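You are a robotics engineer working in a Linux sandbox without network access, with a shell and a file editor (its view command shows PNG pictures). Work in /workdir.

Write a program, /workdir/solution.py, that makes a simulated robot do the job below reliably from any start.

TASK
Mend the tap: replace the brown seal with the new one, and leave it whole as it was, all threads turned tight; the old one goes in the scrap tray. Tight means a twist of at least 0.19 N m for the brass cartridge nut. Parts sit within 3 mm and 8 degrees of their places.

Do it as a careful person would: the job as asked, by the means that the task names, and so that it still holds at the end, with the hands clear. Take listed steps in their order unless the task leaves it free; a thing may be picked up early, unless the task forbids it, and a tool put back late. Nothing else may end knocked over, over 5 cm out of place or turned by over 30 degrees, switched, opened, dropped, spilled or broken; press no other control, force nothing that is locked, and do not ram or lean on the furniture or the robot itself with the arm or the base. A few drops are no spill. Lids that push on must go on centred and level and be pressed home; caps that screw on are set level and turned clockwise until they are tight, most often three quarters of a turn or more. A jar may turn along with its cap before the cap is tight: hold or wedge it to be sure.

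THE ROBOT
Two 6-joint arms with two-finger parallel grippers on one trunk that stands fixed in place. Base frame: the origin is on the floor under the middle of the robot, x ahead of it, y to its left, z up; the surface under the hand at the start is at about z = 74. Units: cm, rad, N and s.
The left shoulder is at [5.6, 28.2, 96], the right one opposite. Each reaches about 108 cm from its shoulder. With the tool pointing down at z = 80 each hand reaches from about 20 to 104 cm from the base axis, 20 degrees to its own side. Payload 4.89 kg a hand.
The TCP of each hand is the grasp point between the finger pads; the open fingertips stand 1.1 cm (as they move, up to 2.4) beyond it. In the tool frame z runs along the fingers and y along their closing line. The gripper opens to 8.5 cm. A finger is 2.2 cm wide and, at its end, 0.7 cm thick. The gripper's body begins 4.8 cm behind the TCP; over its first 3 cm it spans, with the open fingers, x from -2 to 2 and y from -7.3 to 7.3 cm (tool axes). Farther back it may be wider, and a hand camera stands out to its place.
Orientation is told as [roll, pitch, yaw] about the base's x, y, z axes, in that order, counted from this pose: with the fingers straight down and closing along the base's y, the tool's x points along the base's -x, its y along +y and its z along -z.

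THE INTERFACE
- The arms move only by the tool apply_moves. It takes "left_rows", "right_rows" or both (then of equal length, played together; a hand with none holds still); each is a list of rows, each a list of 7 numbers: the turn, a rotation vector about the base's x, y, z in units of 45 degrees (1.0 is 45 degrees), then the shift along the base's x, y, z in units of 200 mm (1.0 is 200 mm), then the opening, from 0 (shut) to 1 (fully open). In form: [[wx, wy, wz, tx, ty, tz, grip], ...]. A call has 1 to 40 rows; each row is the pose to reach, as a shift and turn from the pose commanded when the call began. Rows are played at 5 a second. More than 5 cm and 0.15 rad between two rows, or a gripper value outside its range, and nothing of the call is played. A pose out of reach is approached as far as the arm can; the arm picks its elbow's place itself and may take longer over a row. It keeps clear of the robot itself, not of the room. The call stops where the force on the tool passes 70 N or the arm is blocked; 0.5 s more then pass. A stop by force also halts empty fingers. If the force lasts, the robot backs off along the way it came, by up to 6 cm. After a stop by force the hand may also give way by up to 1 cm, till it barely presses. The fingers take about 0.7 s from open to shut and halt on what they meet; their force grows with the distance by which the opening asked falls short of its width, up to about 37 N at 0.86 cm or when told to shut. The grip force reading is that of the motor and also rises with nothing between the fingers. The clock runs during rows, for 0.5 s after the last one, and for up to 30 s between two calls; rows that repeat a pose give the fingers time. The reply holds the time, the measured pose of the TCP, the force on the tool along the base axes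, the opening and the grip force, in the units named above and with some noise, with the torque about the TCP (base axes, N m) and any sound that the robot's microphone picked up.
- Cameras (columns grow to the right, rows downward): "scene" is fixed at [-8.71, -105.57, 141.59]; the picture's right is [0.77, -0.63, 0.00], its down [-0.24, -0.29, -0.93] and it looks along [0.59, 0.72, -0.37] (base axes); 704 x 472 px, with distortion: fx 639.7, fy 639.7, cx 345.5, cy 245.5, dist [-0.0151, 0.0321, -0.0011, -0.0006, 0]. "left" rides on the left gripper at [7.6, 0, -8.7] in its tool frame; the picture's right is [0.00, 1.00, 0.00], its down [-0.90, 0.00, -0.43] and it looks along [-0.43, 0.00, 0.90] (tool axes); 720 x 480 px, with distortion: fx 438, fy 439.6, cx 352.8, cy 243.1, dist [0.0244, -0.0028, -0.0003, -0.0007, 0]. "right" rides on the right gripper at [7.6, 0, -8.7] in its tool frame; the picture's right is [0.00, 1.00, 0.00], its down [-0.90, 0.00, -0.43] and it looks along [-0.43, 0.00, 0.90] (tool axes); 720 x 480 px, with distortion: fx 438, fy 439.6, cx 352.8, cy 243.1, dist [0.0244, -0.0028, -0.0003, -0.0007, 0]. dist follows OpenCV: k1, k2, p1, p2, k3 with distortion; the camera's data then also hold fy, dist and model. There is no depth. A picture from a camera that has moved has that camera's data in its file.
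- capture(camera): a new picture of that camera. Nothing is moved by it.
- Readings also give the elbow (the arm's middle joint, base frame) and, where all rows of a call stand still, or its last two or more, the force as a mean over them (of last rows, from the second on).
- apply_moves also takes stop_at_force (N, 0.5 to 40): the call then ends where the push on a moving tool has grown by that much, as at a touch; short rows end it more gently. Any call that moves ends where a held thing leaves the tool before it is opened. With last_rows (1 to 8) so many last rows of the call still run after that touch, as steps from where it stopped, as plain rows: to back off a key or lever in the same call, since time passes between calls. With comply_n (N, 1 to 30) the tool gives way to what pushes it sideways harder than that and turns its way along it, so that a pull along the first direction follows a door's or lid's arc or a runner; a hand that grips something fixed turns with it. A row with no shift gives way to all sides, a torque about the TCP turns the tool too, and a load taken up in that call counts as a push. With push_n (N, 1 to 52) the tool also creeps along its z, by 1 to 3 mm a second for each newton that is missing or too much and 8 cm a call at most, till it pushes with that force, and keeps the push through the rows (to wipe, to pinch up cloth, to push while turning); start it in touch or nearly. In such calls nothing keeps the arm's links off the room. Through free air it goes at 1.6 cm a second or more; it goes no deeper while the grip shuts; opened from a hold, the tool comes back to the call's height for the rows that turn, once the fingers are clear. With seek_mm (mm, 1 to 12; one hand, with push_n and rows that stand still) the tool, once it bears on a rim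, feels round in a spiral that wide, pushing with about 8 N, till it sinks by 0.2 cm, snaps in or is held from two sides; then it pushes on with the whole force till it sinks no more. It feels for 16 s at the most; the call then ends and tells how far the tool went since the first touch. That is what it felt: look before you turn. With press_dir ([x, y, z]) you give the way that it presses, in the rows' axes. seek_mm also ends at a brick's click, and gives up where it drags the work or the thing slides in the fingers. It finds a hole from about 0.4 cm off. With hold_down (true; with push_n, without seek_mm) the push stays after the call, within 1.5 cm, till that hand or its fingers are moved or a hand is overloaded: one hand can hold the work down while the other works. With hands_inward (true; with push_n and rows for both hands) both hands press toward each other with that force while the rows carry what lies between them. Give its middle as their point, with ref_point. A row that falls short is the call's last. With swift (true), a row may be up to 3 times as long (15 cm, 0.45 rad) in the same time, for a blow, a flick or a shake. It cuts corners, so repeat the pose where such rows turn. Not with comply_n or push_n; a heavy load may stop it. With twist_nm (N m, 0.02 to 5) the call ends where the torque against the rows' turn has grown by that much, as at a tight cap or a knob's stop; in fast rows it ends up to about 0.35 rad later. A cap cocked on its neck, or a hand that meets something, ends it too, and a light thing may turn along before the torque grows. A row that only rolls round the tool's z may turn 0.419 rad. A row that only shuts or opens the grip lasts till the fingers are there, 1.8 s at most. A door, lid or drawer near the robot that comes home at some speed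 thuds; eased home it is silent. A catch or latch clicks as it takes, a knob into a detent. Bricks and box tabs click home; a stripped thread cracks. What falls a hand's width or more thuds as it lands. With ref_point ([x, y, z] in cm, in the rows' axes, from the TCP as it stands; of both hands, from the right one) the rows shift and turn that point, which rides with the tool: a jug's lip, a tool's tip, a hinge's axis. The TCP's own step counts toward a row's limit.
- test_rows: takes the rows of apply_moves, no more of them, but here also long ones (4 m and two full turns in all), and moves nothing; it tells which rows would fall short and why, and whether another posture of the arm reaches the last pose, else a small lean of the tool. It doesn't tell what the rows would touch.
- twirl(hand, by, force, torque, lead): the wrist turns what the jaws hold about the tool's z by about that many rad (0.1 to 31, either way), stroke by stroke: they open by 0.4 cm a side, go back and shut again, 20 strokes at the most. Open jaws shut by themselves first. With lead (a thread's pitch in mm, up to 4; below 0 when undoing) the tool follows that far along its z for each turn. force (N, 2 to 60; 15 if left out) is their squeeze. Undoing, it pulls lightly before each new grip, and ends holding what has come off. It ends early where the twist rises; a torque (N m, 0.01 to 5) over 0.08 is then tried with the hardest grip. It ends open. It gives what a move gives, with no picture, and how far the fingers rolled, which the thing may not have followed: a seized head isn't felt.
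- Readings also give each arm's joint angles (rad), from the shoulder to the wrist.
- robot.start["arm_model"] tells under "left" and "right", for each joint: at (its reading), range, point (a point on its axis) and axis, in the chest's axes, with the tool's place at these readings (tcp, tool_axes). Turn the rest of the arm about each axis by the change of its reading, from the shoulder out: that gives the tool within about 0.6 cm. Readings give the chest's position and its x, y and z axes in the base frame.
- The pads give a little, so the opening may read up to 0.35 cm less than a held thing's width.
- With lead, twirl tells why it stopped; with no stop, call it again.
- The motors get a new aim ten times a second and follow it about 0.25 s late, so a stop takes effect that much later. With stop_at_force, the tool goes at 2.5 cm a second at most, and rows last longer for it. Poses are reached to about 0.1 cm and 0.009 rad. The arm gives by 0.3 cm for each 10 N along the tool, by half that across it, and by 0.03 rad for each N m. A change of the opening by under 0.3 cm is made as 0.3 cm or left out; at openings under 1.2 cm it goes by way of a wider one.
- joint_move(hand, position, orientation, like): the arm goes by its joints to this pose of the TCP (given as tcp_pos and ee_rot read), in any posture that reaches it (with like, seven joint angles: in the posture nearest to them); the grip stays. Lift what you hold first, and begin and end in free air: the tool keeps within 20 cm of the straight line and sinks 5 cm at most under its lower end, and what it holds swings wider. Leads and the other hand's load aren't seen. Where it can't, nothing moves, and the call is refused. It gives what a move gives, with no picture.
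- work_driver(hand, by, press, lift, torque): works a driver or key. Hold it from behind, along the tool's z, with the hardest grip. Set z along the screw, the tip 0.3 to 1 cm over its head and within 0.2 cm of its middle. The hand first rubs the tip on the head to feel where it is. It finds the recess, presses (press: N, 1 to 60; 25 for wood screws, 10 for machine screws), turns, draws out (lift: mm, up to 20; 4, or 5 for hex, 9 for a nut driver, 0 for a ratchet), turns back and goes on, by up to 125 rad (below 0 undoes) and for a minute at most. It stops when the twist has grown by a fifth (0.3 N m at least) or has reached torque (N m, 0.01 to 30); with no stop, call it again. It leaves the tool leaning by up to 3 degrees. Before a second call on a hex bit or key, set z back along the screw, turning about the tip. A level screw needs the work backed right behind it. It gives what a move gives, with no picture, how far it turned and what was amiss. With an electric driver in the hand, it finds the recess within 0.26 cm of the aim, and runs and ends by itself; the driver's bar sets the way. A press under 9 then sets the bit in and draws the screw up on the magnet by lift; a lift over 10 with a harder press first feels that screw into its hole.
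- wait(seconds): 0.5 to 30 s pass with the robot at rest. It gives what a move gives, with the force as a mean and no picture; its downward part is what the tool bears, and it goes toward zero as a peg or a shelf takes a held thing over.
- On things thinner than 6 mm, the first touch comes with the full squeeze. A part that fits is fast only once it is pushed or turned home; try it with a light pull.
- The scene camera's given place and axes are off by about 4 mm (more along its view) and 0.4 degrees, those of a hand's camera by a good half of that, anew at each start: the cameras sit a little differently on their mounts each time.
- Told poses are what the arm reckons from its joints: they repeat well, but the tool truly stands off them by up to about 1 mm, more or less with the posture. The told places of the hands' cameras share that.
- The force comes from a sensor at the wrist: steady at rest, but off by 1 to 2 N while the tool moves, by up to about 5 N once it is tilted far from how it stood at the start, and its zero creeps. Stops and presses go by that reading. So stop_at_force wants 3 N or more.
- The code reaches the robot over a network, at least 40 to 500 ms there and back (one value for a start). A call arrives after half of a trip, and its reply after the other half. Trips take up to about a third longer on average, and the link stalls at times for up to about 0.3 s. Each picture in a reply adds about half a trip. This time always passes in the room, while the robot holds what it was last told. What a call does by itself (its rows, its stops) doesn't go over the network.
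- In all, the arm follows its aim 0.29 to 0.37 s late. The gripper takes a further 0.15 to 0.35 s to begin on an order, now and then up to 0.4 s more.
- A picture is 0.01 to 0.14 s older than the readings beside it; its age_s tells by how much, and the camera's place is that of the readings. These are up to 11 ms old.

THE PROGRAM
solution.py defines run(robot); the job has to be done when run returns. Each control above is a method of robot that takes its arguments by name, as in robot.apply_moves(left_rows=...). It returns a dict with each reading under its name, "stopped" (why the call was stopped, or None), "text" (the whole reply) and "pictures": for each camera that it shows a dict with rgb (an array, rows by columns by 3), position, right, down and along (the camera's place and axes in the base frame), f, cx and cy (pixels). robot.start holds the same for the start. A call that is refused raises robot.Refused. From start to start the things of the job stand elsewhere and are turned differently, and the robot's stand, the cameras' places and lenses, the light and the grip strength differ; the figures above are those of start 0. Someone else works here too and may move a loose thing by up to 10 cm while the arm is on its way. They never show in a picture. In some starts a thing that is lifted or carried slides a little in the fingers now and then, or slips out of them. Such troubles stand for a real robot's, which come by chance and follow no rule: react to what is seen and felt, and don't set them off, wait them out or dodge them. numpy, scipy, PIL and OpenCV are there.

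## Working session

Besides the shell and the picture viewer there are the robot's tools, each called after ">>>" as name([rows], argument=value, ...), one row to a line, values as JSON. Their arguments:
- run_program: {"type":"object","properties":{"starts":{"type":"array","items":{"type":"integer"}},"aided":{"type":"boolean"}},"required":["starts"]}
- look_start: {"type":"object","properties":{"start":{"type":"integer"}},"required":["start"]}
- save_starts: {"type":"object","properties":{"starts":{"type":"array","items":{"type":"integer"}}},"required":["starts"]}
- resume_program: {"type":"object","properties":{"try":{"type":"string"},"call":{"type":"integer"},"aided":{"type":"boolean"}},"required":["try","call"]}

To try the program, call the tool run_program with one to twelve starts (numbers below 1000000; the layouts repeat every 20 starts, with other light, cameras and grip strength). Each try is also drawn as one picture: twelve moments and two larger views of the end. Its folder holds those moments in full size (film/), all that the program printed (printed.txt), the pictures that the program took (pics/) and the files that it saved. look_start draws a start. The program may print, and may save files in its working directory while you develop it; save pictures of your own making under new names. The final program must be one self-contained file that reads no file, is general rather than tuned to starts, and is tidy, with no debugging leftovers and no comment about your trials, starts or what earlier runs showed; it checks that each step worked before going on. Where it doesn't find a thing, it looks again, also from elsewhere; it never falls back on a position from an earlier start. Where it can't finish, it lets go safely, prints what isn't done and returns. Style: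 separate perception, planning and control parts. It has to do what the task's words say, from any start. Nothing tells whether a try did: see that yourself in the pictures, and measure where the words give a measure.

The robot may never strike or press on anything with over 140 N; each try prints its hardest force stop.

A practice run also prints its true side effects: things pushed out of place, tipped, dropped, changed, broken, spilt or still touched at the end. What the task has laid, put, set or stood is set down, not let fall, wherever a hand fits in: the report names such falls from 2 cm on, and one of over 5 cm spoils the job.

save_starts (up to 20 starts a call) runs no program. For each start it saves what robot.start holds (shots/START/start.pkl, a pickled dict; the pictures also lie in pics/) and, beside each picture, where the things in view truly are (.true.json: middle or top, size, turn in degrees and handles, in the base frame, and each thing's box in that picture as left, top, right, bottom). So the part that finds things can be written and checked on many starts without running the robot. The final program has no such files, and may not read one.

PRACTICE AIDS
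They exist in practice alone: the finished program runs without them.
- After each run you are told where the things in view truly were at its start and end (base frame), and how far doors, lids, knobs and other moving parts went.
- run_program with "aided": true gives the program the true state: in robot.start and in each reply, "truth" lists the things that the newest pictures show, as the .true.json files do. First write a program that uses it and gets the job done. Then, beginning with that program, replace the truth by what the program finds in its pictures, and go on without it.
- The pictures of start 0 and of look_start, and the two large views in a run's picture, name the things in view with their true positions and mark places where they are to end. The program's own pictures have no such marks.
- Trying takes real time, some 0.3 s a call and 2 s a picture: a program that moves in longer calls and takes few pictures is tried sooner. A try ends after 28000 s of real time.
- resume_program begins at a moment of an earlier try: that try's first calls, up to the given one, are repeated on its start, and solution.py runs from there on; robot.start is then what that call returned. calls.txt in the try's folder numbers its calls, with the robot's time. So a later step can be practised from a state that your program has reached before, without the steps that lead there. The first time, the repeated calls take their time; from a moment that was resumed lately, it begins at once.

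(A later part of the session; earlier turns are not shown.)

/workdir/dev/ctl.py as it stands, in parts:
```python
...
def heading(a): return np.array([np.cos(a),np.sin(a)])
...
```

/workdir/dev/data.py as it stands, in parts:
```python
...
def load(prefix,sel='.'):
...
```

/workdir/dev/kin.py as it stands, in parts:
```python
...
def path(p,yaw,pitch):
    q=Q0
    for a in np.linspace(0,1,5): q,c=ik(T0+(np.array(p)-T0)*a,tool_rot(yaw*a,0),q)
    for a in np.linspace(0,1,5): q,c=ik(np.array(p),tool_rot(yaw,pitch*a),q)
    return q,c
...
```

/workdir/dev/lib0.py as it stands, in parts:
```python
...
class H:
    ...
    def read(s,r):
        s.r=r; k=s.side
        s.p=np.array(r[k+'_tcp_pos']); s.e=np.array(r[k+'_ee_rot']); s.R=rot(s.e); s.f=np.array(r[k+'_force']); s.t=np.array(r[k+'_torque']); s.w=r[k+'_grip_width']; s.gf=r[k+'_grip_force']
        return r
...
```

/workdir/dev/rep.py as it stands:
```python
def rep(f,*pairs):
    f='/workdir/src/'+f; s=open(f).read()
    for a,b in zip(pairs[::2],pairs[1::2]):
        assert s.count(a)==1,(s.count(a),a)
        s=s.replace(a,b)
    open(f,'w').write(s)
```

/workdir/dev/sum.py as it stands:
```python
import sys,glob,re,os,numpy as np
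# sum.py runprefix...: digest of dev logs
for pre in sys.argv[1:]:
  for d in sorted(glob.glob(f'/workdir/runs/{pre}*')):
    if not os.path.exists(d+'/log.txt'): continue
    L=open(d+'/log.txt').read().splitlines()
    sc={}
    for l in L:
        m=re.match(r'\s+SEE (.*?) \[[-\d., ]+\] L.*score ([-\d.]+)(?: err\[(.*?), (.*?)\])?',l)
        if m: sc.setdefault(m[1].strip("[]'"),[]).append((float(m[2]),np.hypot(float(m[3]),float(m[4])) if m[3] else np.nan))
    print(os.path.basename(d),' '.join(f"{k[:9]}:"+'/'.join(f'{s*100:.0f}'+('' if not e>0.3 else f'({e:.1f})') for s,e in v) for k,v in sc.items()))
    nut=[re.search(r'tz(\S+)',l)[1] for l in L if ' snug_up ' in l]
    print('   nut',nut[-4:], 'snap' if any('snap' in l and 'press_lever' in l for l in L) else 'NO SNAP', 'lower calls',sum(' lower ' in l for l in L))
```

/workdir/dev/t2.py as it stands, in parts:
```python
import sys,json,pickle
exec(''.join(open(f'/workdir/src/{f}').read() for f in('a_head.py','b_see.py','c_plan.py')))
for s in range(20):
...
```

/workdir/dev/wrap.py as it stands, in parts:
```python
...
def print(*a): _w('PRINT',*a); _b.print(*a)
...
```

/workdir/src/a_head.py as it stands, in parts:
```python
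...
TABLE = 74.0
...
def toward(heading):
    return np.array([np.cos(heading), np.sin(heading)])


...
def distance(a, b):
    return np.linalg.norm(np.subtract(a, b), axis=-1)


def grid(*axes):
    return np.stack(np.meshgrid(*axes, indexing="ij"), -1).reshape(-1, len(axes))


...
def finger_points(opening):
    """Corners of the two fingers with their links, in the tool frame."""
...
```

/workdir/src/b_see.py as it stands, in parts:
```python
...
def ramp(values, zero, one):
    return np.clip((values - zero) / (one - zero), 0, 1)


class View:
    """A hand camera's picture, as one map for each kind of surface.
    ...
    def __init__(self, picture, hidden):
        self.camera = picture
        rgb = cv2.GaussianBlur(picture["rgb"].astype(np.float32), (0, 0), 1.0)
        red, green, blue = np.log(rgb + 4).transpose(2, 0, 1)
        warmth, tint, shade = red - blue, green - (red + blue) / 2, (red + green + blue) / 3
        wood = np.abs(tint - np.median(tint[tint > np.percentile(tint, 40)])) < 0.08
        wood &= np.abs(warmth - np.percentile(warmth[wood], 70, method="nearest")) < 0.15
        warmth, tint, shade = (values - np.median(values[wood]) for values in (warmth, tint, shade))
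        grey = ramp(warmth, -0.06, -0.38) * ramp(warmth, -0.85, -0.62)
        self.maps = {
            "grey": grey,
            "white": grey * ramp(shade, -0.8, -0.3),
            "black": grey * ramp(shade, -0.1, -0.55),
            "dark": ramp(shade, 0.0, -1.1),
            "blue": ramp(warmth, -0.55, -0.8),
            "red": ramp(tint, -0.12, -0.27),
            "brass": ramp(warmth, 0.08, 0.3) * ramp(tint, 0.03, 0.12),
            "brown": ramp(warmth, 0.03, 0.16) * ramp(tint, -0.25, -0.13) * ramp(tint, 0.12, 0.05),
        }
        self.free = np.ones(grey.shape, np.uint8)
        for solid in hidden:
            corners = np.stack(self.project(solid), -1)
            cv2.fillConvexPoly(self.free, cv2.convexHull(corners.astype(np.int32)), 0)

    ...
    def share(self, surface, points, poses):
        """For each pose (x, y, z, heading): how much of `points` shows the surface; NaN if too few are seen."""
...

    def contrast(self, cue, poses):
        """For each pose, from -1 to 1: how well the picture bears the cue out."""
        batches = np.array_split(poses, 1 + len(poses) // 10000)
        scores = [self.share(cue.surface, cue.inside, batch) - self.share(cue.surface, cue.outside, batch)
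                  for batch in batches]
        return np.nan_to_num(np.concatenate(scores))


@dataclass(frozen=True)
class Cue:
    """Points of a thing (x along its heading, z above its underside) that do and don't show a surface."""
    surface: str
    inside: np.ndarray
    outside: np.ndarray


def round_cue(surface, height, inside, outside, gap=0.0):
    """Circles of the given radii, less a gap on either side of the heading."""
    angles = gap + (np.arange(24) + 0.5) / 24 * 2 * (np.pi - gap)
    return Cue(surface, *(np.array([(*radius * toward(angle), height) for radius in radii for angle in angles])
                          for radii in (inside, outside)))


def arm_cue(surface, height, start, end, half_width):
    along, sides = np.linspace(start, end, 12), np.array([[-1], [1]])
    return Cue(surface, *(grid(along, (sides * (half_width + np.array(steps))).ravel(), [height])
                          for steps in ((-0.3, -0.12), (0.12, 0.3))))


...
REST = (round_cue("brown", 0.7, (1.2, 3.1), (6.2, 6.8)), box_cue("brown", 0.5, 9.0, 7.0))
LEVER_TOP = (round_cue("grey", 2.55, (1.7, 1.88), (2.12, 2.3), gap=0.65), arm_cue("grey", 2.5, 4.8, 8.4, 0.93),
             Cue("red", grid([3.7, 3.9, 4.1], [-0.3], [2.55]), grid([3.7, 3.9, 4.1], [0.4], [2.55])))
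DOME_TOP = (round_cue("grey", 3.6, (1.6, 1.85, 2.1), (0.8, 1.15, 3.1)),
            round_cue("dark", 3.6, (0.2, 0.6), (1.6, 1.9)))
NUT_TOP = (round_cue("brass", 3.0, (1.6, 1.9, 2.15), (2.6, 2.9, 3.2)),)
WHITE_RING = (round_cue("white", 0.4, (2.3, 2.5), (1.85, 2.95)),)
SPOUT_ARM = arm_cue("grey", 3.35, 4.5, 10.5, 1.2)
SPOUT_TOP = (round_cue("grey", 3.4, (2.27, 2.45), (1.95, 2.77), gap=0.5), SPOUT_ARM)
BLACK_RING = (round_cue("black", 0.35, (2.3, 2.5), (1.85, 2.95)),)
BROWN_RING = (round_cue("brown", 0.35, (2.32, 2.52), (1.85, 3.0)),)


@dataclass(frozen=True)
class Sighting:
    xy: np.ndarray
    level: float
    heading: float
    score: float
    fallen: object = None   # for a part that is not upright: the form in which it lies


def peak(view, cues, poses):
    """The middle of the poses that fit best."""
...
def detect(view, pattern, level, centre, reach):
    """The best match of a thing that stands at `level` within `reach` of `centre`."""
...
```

View /workdir/pics/a.png

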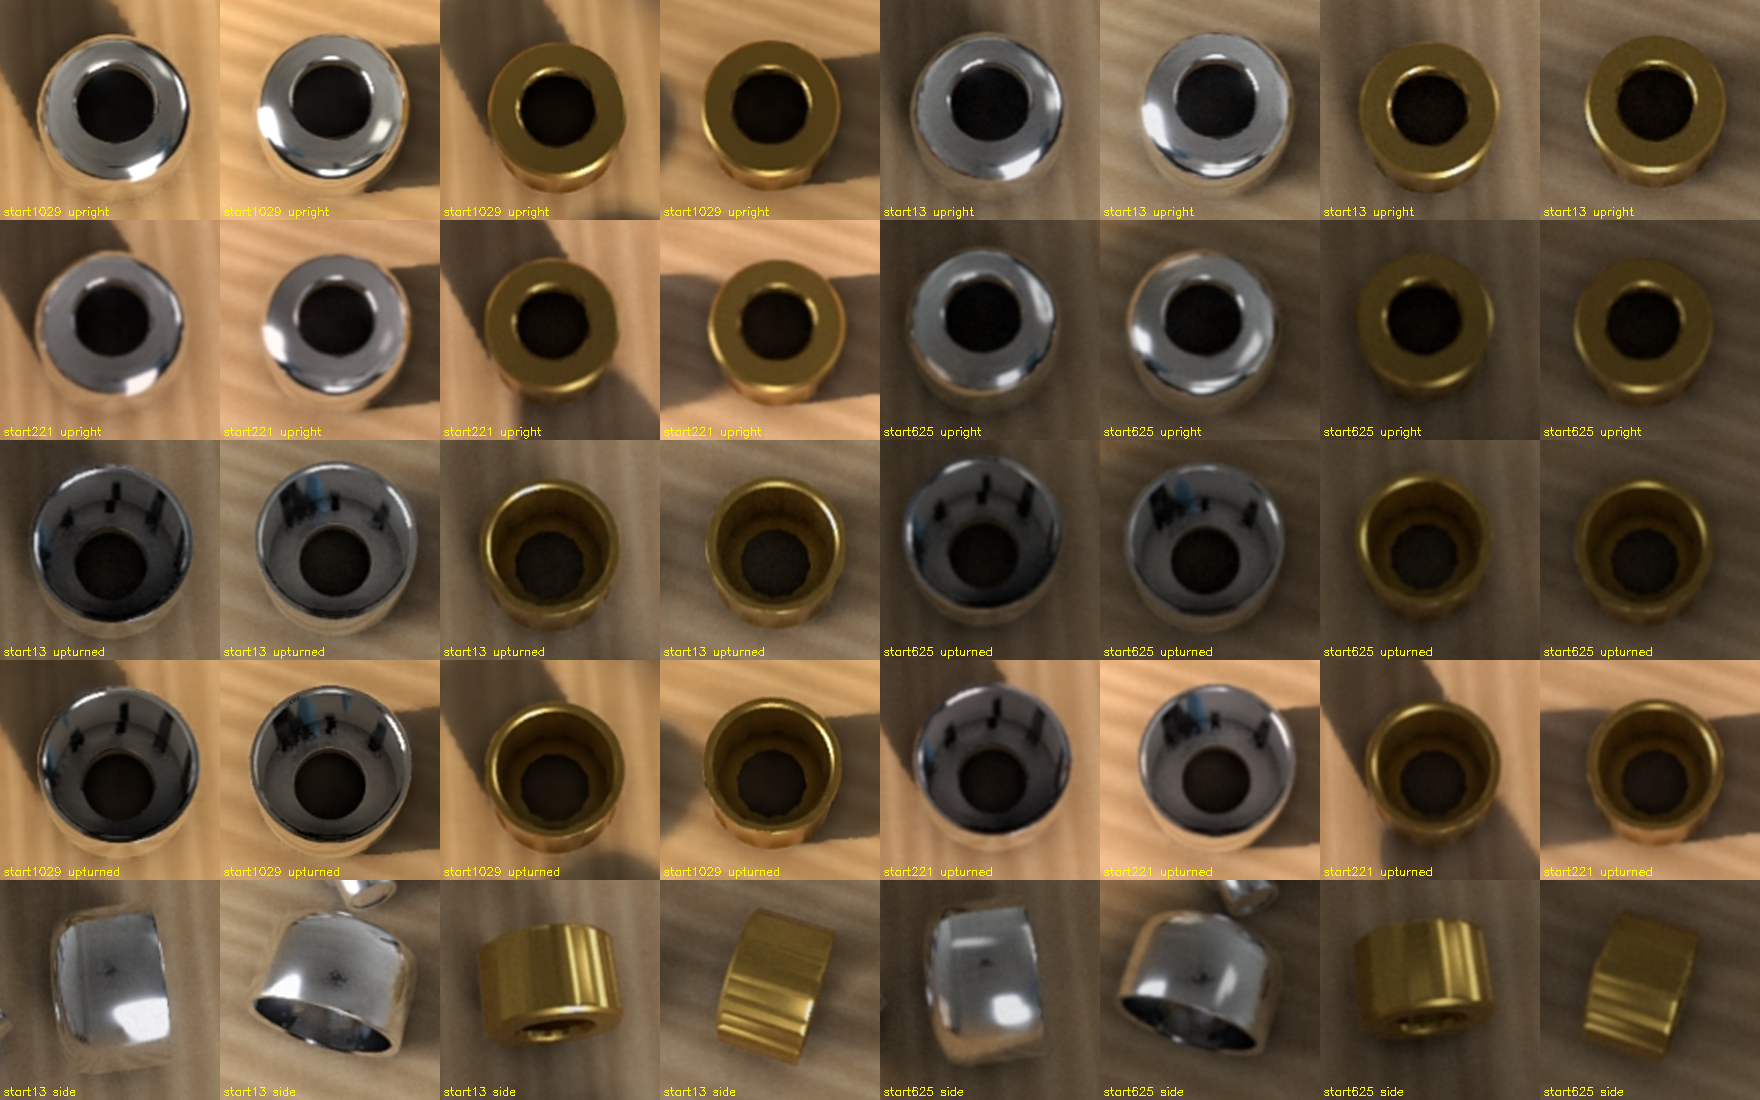

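```bash
cd /workdir; cp -r src dev/src_v3; python - <<'E'
import sys; sys.path.insert(0,'dev')
from rep import rep
rep('b_see.py',
'''    def contrast(self, cue, poses):
        """For each pose, from -1 to 1: how well the picture bears the cue out."""
        batches = np.array_split(poses, 1 + len(poses) // 10000)
        scores = [self.share(cue.surface, cue.inside, batch) - self.share(cue.surface, cue.outside, batch)
                  for batch in batches]
        return np.nan_to_num(np.concatenate(scores))
''','''    def contrast(self, cue, poses):
        """For each pose, from -1 to 1: how well the picture bears the cue out."""
        batches = np.array_split(poses, 1 + len(poses) // 10000)
        scores = [self.share(cue.surface, cue.inside, batch) - self.share(cue.surface, cue.outside, batch)
                  for batch in batches]
        return np.nan_to_num(np.concatenate(scores))


class Survey(list):
    """Views from several sides, taken as one. A cue then fits only at its true height."""

    def contrast(self, cue, poses):
        return np.mean([view.contrast(cue, poses) for view in self], 0)
''',
'''def round_cue(surface, height, inside, outside, gap=0.0):
    """Circles of the given radii, less a gap on either side of the heading."""
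    angles = gap + (np.arange(24) + 0.5) / 24 * 2 * (np.pi - gap)
    return Cue(surface, *(np.array([(*radius * toward(angle), height) for radius in radii for angle in angles])
                          for radii in (inside, outside)))


def arm_cue(surface, height, start, end, half_width):
    along, sides = np.linspace(start, end, 12), np.array([[-1], [1]])
    return Cue(surface, *(grid(along, (sides * (half_width + np.array(steps))).ravel(), [height])
                          for steps in ((-0.3, -0.12), (0.12, 0.3))))
''','''def circles(radii, height, gap=0.0):
    """Points on level circles, less a gap on either side of the heading."""
    angles = gap + (np.arange(24) + 0.5) / 24 * 2 * (np.pi - gap)
    return np.array([(*radius * toward(angle), height) for radius in radii for angle in angles])


def round_cue(surface, height, inside, outside, gap=0.0):
    return Cue(surface, circles(inside, height, gap), circles(outside, height, gap))


def arm_cue(height, start, end, half_width, aside=0.0, droop=0.0):
    """The upper face of a chrome arm."""
    along, sides = np.linspace(start, end, 12), np.array([[-1], [1]])
    faces = (grid(along, aside + (sides * (half_width + np.array(steps))).ravel(), [height])
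             for steps in ((-0.3, -0.12), (0.12, 0.3)))
    return Cue("grey", *(points - np.outer(points[:, 0], [0, 0, droop]) for points in faces))


def barrel_cues(surface, radius, length):
    """A cylinder that lies on its side, across the heading."""
    top = [(radius * np.sin(angle), y, radius * (1 + np.cos(angle)))
           for angle, y in grid(np.linspace(-0.7, 0.7, 7), np.linspace(-1, 1, 5) * (length / 2 - 0.35))]
    ends = grid(np.linspace(-0.7, 0.7, 7) * radius, np.array([-1, 1]) * (length / 2 + 1.1), [radius])
    return (Cue(surface, circles((0.3, 0.9), 2 * radius), circles((radius + 1.5,), radius)),
            Cue(surface, np.array(top), ends))
''',
'arm_cue("grey", 2.5, 4.8, 8.4, 0.93)','arm_cue(2.5, 4.8, 8.4, 0.93)',
'arm_cue("grey", 3.35, 4.5, 10.5, 1.2)','arm_cue(3.35, 4.5, 10.5, 1.2)',
'''BROWN_RING = (round_cue("brown", 0.35, (2.32, 2.52), (1.85, 3.0)),)
''','''BROWN_RING = (round_cue("brown", 0.35, (2.32, 2.52), (1.85, 3.0)),)

LEVER_BOTTOM = (round_cue("grey", 2.55, (1.7, 1.88), (2.3, 2.5), gap=0.9), arm_cue(0.7, 4.8, 8.4, 0.93))
DOME_BOTTOM = (round_cue("grey", 3.6, (2.2, 2.55), (3.0, 3.2)),
               Cue("grey", circles((2.2, 2.55), 3.6), circles((0.4, 0.9), 0.0)))
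NUT_BOTTOM = (round_cue("brass", 3.0, (2.1, 2.3), (2.6, 2.9, 3.2)),
              Cue("brass", circles((2.1, 2.3), 3.0), circles((0.4, 0.9), 0.2)))
SPOUT_BOTTOM = (SPOUT_TOP[0], arm_cue(1.45, 4.5, 8.5, 1.2))
LEVER_SIDES = [(*barrel_cues("grey", 2.2, 2.55), arm_cue(3.2, 3.5, 8.4, 0.4, aside, 0.14)) for aside in (-0.92, 0.92)]
SPOUT_SIDES = [(*barrel_cues("grey", 2.6, 3.5), arm_cue(3.9, 4.0, 9.0, 0.7, aside, 0.11)) for aside in (-1.0, 1.0)]
DOME_SIDE = barrel_cues("grey", 2.8, 3.6)
NUT_SIDE = barrel_cues("brass", 2.45, 3.0)
''')
E
cat > dev/fe.py <<'E'
import sys,pickle,re,time,numpy as np
from multiprocessing import Pool
src=''.join(open(f'/workdir/src/{f}').read() for f in ('a_head.py','b_see.py','c_plan.py')); exec(src)
S=pickle.load(open('/tmp/fd.pkl','rb'))
P={'lever':dict(up=LEVER_TOP,dn=LEVER_BOTTOM,s0=LEVER_SIDES[0],s1=LEVER_SIDES[1]),'spout':dict(up=SPOUT_TOP,dn=SPOUT_BOTTOM,s0=SPOUT_SIDES[0],s1=SPOUT_SIDES[1]),
   'dome':dict(up=DOME_TOP,dn=DOME_BOTTOM,s0=DOME_SIDE),'nut':dict(up=NUT_TOP,dn=NUT_BOTTOM,s0=NUT_SIDE)}
import glob
def bias(run):
    d=sorted(glob.glob(f'/workdir/runs/04[19]_{run}'))[0]
    return np.array(eval([l for l in open(d+'/log.txt') if l.startswith('STATE')][-1][6:])['bias'])
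def view(l,b):
    p=dict(l['pic']); p['position']=np.array(p['position'])-np.r_[l['rot'][:2,:2]@b,0]
    return View(p,[l['pos']+f@l['rot'].T for f in finger_points(l['width'])])
def one(s):
    b=bias(s['run']); V=[view(l,b) for l in s['views']]; c=np.array(s['t']['centre'][:2]) if s['t'] else s['xy']
    r={k:detect(Survey(V),p,TABLE,c,6) for k,p in P[s['part']].items()}
    best=max(r.values(),key=lambda x:x.score); off={'lever':3.3,'spout':4.65}.get(s['part'],0)
    e=distance(best.xy+off*toward(best.heading),c) if s['t'] else -1
    sing=' | '.join(' '.join(f"{detect(v,p,TABLE,c,6).score*100:3.0f}" for p in P[s['part']].values()) for v in V+[view(s['far'],b)])
    return f"{s['part']:5} {s['form']:8} {s['run'][5:]:4} J "+' '.join(f"{k}{x.score*100:3.0f}" for k,x in r.items())+f" e{e:.2f} h{np.degrees(best.heading):4.0f}/{s['t'] and s['t']['yaw']}  S "+sing
if __name__=='__main__':
    T=sorted([s for s in S if s['part'] in sys.argv[1]],key=lambda s:(s['part'],s['form']))
    with Pool() as p: print('\n'.join(p.map(one,T)))
E
nproc; time OMP_NUM_THREADS=1 python dev/fe.py lever,spout,dome,nut
```

```text
2multiprocessing.pool.RemoteTraceback: 
"""
Traceback (most recent call last):
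  File "/workdir/dev/fe.py", line 15, in one
    b=bias(s['run']); V=[view(l,b) for l in s['views']]; c=np.array(s['t']['centre'][:2]) if s['t'] else s['xy']
  File "/workdir/dev/fe.py", line 9, in bias
    d=sorted(glob.glob(f'/workdir/runs/04[19]_{run}'))[0]
      ~~~~~~~~~~~~~~~~~~~~~~~~~~~~~~~~~~~~~~~~~~~~~~~~^^^
IndexError: list index out of range
"""

The above exception was the direct cause of the following exception:

Traceback (most recent call last):
  File "/workdir/dev/fe.py", line 23, in <module>
    with Pool() as p: print('\n'.join(p.map(one,T)))
                                      ~~~~~^^^^^^^
IndexError: list index out of range

real	0m41.711s
user	1m17.781s
sys	0m0.765s
```

```bash
cd /workdir; sed -i "s#runs/04\[19\]_{run}#runs/0[45][019]_{run}#; s#d=sorted(glob.glob(\(.*\)))\[0\]#d=sorted(glob.glob(\1))[-1]#" dev/fe.py; grep -n 'd=sorted' dev/fe.py; time OMP_NUM_THREADS=1 python dev/fe.py lever,spout,dome,nut
```

```text
9:    d=sorted(glob.glob(f'/workdir/runs/0[45][019]_{run}'))[-1]
dome  side     13   J up 24 dn 16 s0 82 e0.30 h-177/90.0  S  35  17  95 |  32  20  94 |  32  22  91 |  32  23  95
dome  side     625  J up 28 dn 16 s0 82 e0.55 h  -1/90.0  S  36  18  92 |  35  26  95 |  38  26  71 |  35  26  93
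dome  upright  1029 J up 41 dn  4 s0 84 e0.12 h  90/-90.0  S  45   9  88 |  45  10  89 |  33  10  96 |  43   7  89
dome  upright  13   J up 43 dn  4 s0 83 e0.06 h -52/-90.0  S  47  10  87 |  47  10  83 |  35   7  95 |  42   2  77
dome  upright  221  J up 49 dn  6 s0 81 e0.04 h -34/-90.0  S  54   8  85 |  62  11  77 |  42   7  91 |  57  10  84
dome  upright  625  J up 51 dn  5 s0 75 e0.19 h -16/-90.0  S  64   9  79 |  61  13  77 |  31   9  79 |  57  11  71
dome  upturned 13   J up 17 dn 88 s0 56 e0.13 h 116/0.0  S  24  93  76 |  35  86  64 |  32  85  62 |  55  86  68
dome  upturned 625  J up 27 dn 90 s0 50 e0.13 h-152/3.0  S  36  95  78 |  47  93  67 |  37  77  33 |  62  92  65
dome  upturned 1029 J up 14 dn 90 s0 56 e-1.00 h  45/None  S   7  86  75 |  15  90  72 |  16  96  68 |  38  95  76
dome  upturned 1635 J up 46 dn 91 s0 51 e0.07 h-174/0.0  S  53  95  77 |  63  98  71 |  62  93  72 |  66  95  71
dome  upturned 221  J up 12 dn 75 s0 62 e0.15 h-112/0.0  S   7  77  80 |  15  88  70 |  14  91  71 |  36  94  78
dome  upturned 12   J up 18 dn 81 s0 53 e0.11 h-109/-7.0  S  36  81  63 |  27  77  56 |  43  86  60 |  60  90  70
lever side     13   J up  1 dn 21 s0 79 s1 29 e0.10 h 179/179.0  S  12  44  83  42 |   0  37  82  19 |   0  25  82  44 |   0   0   0   0
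lever side     625  J up  0 dn 25 s0 80 s1 16 e0.13 h  91/90.0  S   0  47  78  41 |   0  35  76  43 |   0  44  74  43 |   0   2   0   3
lever side     625  J up  0 dn 25 s0 79 s1 15 e0.14 h  90/90.0  S   0  47  76  41 |   0  34  72  50 |   0  45  76  43 |   0   2   0   0
lever side     12   J up 16 dn 20 s0 80 s1 15 e0.16 h 173/174.0  S   0  46  79  40 |   0  34  76  14 |  16  44  82  15 |   3  45  80  24
lever upright  1029 J up 53 dn 28 s0 21 s1 30 e0.16 h 180/-90.0  S  49  34  28  32 |  72  59  23  31 |  45  34  27  30 |  72  59  33  34
lever upright  13   J up 75 dn 41 s0 33 s1 35 e0.16 h 179/-91.0  S  75  56  38  35 |  84  83  30  38 |  75  55  35  37 |  84  80  38  38
lever upright  221  J up 75 dn 32 s0 31 s1 32 e0.13 h 179/-91.0  S  83  64  46  31 |  91  91  26  39 |  83  70  38  43 |  89  77  31  34
lever upright  625  J up 74 dn 38 s0 34 s1 40 e0.18 h 180/-90.0  S  73  54  43  33 |  91  80  25  41 |  70  51  34  43 |  79  65  35  36
lever upturned 13   J up  0 dn 74 s0 24 s1 22 e0.27 h 179/89.0  S   0  71  32  20 |   0  84  30  38 |   0  73  22  38 |   0  90  43  22
lever upturned 1029 J up  0 dn 62 s0 18 s1 16 e-1.00 h 179/None  S   0  55  28  20 |   0  80  23  43 |   0  56  17  43 |   0  76  36  21
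lever upturned 1635 J up  0 dn 84 s0 22 s1 22 e0.15 h 179/90.0  S   0  81  36  17 |   0  97  31  43 |   0  81  23  42 |   0  92  43  21
lever upturned 221  J up  0 dn 80 s0 22 s1 22 e0.11 h 180/90.0  S   0  82  43  19 |   0  96  29  41 |   0  85  20  43 |   0  88  43  23
nut   side     13   J up 80 dn  5 s0 97 e0.15 h 170/180.0  S  84  10 100 |  67  11 100 |  91   9 100 |  64  17 100
nut   side     625  J up 83 dn  5 s0 99 e0.17 h-170/180.0  S  89  10 100 |  72   9 100 |  91  11 100 |  69  10 100
nut   side     12   J up 73 dn  6 s0 81 e0.25 h-176/0.0  S  59  11  98 |  88  31  95 |  79  14  99 |  57  11 100
nut   upright  1029 J up 91 dn 76 s0 27 e0.07 h   4/-101.0  S  94  74  44 |  94  82  42 |  93  77  49 |  94  89  43
nut   upright  13   J up 88 dn 67 s0 33 e0.24 h-154/-101.0  S  91  57  51 |  91  70  54 |  90  75  46 |  93  64  40
nut   upright  221  J up 95 dn 56 s0 31 e0.18 h-176/-101.0  S  95  63  42 |  96  60  46 |  94  72  50 |  96  75  48
nut   upright  625  J up 88 dn 70 s0 27 e0.16 h-130/-101.0  S  92  76  52 |  92  73  51 |  93  64  57 |  92  81  37
nut   upturned 13   J up 77 dn 83 s0 64 e0.18 h-138/11.0  S  84  81  65 |  84  83  71 |  84  88  73 |  89  81  55
nut   upturned 625  J up 82 dn 87 s0 59 e0.16 h-166/11.0  S  84  88  68 |  85  91  74 |  86  91  73 |  91  90  68
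nut   upturned 1029 J up 79 dn 82 s0 61 e-1.00 h-179/None  S  83  85  58 |  85  87  73 |  84  84  60 |  89  85  65
nut   upturned 1635 J up 85 dn 89 s0 62 e0.08 h  82/11.0  S  88  89  71 |  86  89  74 |  87  91  73 |  90  88  58
nut   upturned 221  J up 90 dn 89 s0 65 e0.04 h-178/10.0  S  91  88  69 |  92  91  72 |  93  91  70 |  94  89  65
spout side     13   J up 12 dn 11 s0 63 s1 41 e0.19 h 134/130.0  S  14  12  73  45 |  17  14  64  46 |  19  20  62  36 |  21  22  58  50
spout side     625  J up 10 dn 11 s0 74 s1 38 e0.46 h 134/131.0  S  15  14  78  46 |  20  18  72  44 |  14  14  68  42 |  18  19  62  52
spout side     12   J up 15 dn 18 s0 59 s1 40 e0.28 h 134/129.0  S  24  19  67  48 |  31  26  59  48 |  17  17  70  44 |  19  21  55  50
spout upright  1029 J up 76 dn 50 s0 28 s1 26 e0.21 h 131/-140.0  S  84  75  34  26 |  84  77  26  33 |  89  75  31  28 |  81  69  25  26
spout upright  13   J up 63 dn 45 s0 30 s1 26 e0.02 h 130/-141.0  S  89  79  27  29 |  82  70  24  30 |  78  75  27  28 |  79  61  24  27
spout upright  221  J up 67 dn 50 s0 27 s1 26 e0.10 h 131/-140.0  S  77  77  24  31 |  85  84  32  27 |  82  82  33  29 |  63  60  24  29
spout upright  625  J up 72 dn 43 s0 28 s1 29 e0.23 h 131/-140.0  S  92  82  29  28 |  82  68  31  27 |  80  66  34  34 |  72  65  26  29
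spout upturned 13   J up 35 dn 83 s0 28 s1 24 e0.09 h 128/38.0  S  68  88  30  41 |  63  84  22  32 |  50  81  23  27 |  53  79  18  21
spout upturned 625  J up 35 dn 86 s0 22 s1 28 e0.15 h 126/36.0  S  74  92  32  33 |  69  83  18  40 |  61  85  29  30 |  55  72  17  28
spout upturned 1029 J up 37 dn 79 s0 23 s1 32 e-1.00 h 130/None  S  74  78  31  39 |  68  85  32  27 |  59  82  26  22 |  54  82  27  27
spout upturned 1635 J up 45 dn 85 s0 20 s1 25 e0.25 h 131/40.0  S  73  94  28  33 |  73  93  27  31 |  61  88  27  30 |  55  81  21  23
spout upturned 221  J up 45 dn 62 s0 21 s1 24 e0.04 h 131/40.0  S  68  77  30  43 |  69  82  26  31 |  57  81  33  28 |  51  66  20  36
real	0m49.186s
user	1m34.774s
sys	0m0.720s
```

```bash
cd /workdir; python dev/sum.py 040 041 | grep -o 'dome:[^ ]*\| nut:[^ ]*\|^04[^ ]*' | tr '\n' ' '; echo; python - <<'E'
import sys; sys.path.insert(0,'dev')
from rep import rep
rep('b_see.py',
'''            "white": grey''','''            "chrome": grey * ramp(shade, -1.4, -0.8),
            "white": grey''',
'''            "dark": ramp(shade, 0.0, -1.1),
''','',
'''DOME_TOP = (round_cue("grey", 3.6, (1.6, 1.85, 2.1), (0.8, 1.15, 3.1)),
            round_cue("dark", 3.6, (0.2, 0.6), (1.6, 1.9)))
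NUT_TOP = (round_cue("brass", 3.0, (1.6, 1.9, 2.15), (2.6, 2.9, 3.2)),)
''','''DOME_TOP = (round_cue("chrome", 3.6, (1.6, 1.85, 2.1), (0.8, 1.15, 3.1)),
            round_cue("chrome", 3.6, (1.6, 1.85, 2.1), (0.3, 0.8)))
NUT_TOP = (round_cue("brass", 3.0, (1.6, 1.9, 2.15), (2.6, 2.9, 3.2)),
           round_cue("brass", 3.0, (1.6, 1.9, 2.15), (0.3, 0.8)))
''',
'circles((0.4, 0.9), 0.2)))','circles((0.8, 1.15), 0.2)))',
'barrel_cues("grey", 2.8, 3.6)','barrel_cues("chrome", 2.8, 3.6)')
E
time OMP_NUM_THREADS=1 python dev/fe.py dome,nut
```

```text
040_start0 dome:10(55.1)/11(33.2)/66/72/11(46.0)/54/66/69  nut:88 040_start1  nut:87 dome:66 040_start10  nut:89 dome:63 040_start2  nut:88 dome:69 040_start4  nut:89 dome:52 040_start5  nut:89 dome:64 040_start6  nut:89 dome:70 040_start7 040_start8  nut:89 dome:64 040_start9 041_start11  nut:87 dome:75 041_start12  nut:83 dome:67 041_start7  nut:88 dome:69 041_start9  nut:0(24.1)/0(21.9)/0(52.6)/0(32.1)/0/5(46.9)/53(32.7)/0(27.2)/0(68.2)/89 dome:58 
dome  side     13   J up 25 dn 16 s0 81 e0.27 h-177/90.0  S  36  17  95 |  32  20  81 |  31  22  91 |  32  23  94
dome  side     625  J up 29 dn 16 s0 80 e0.41 h -15/90.0  S  38  18  92 |  35  26  87 |  36  26  71 |  38  26  86
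dome  upright  1029 J up 98 dn  4 s0 34 e0.10 h-138/-90.0  S  99   9  35 | 100  10  36 |  98  10  39 |  98   7  41
dome  upright  13   J up 93 dn  4 s0 36 e0.16 h-128/-90.0  S  99  10  42 |  98  10  37 |  93   7  43 |  92   2  43
dome  upright  221  J up100 dn  6 s0 38 e0.11 h-154/-90.0  S 100   8  36 | 100  11  34 | 100   7  41 | 100  10  41
dome  upright  625  J up 95 dn  5 s0 34 e0.13 h  76/-90.0  S 100   9  36 |  99  13  34 |  92   9  31 |  96  11  42
dome  upturned 13   J up 32 dn 88 s0 35 e0.13 h 116/0.0  S  54  93  62 |  53  86  52 |  53  85  37 |  58  86  51
dome  upturned 625  J up 33 dn 90 s0 36 e0.13 h-152/3.0  S  52  95  70 |  61  93  62 |  57  77  30 |  59  92  53
dome  upturned 1029 J up 28 dn 90 s0 30 e-1.00 h  45/None  S  25  86  45 |  48  90  56 |  50  96  37 |  59  95  45
dome  upturned 1635 J up 45 dn 91 s0 37 e0.07 h-174/0.0  S  64  95  50 |  57  98  61 |  57  93  45 |  61  95  59
dome  upturned 221  J up 33 dn 75 s0 29 e0.15 h-112/0.0  S  28  77  47 |  37  88  52 |  46  91  53 |  55  94  53
dome  upturned 12   J up 31 dn 81 s0 30 e0.11 h-109/-7.0  S  44  81  44 |  41  77  42 |  41  86  53 |  60  90  51
nut   side     13   J up  9 dn  5 s0 97 e0.15 h 170/180.0  S   8  10 100 |  12  10 100 |   8   7 100 |  12  10 100
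nut   side     625  J up  9 dn  5 s0 99 e0.17 h-170/180.0  S   8   7 100 |  10   8 100 |   8   7 100 |  10   8 100
nut   side     12   J up  8 dn  4 s0 81 e0.25 h-176/0.0  S  11   9  98 |  28  15  95 |   9  10  99 |  12   8 100
nut   upright  1029 J up 91 dn 58 s0 27 e0.08 h-174/-101.0  S  93  60  44 |  92  63  42 |  91  64  49 |  94  72  43
nut   upright  13   J up 83 dn 51 s0 33 e0.27 h 106/-101.0  S  78  49  51 |  80  47  54 |  87  58  46 |  90  60  40
nut   upright  221  J up 91 dn 41 s0 31 e0.19 h-144/-101.0  S  92  45  42 |  89  42  46 |  94  45  50 |  96  49  48
nut   upright  625  J up 88 dn 52 s0 27 e0.16 h-130/-101.0  S  90  55  52 |  91  53  51 |  92  46  57 |  91  65  37
nut   upturned 13   J up 59 dn 82 s0 64 e0.16 h -64/11.0  S  80  80  65 |  78  83  71 |  79  87  73 |  88  63  55
nut   upturned 625  J up 64 dn 81 s0 59 e0.14 h-107/11.0  S  81  81  68 |  78  81  74 |  80  84  73 |  87  65  68
nut   upturned 1029 J up 67 dn 79 s0 61 e-1.00 h-149/None  S  80  82  58 |  81  85  73 |  82  85  60 |  87  62  65
nut   upturned 1635 J up 70 dn 79 s0 62 e0.10 h-158/11.0  S  83  78  71 |  82  83  74 |  83  89  73 |  86  65  58
nut   upturned 221  J up 74 dn 68 s0 65 e0.02 h-134/10.0  S  84  69  69 |  82  68  72 |  86  75  70 |  83  58  65
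real	0m20.279s
user	0m38.995s
sys	0m0.614s
```

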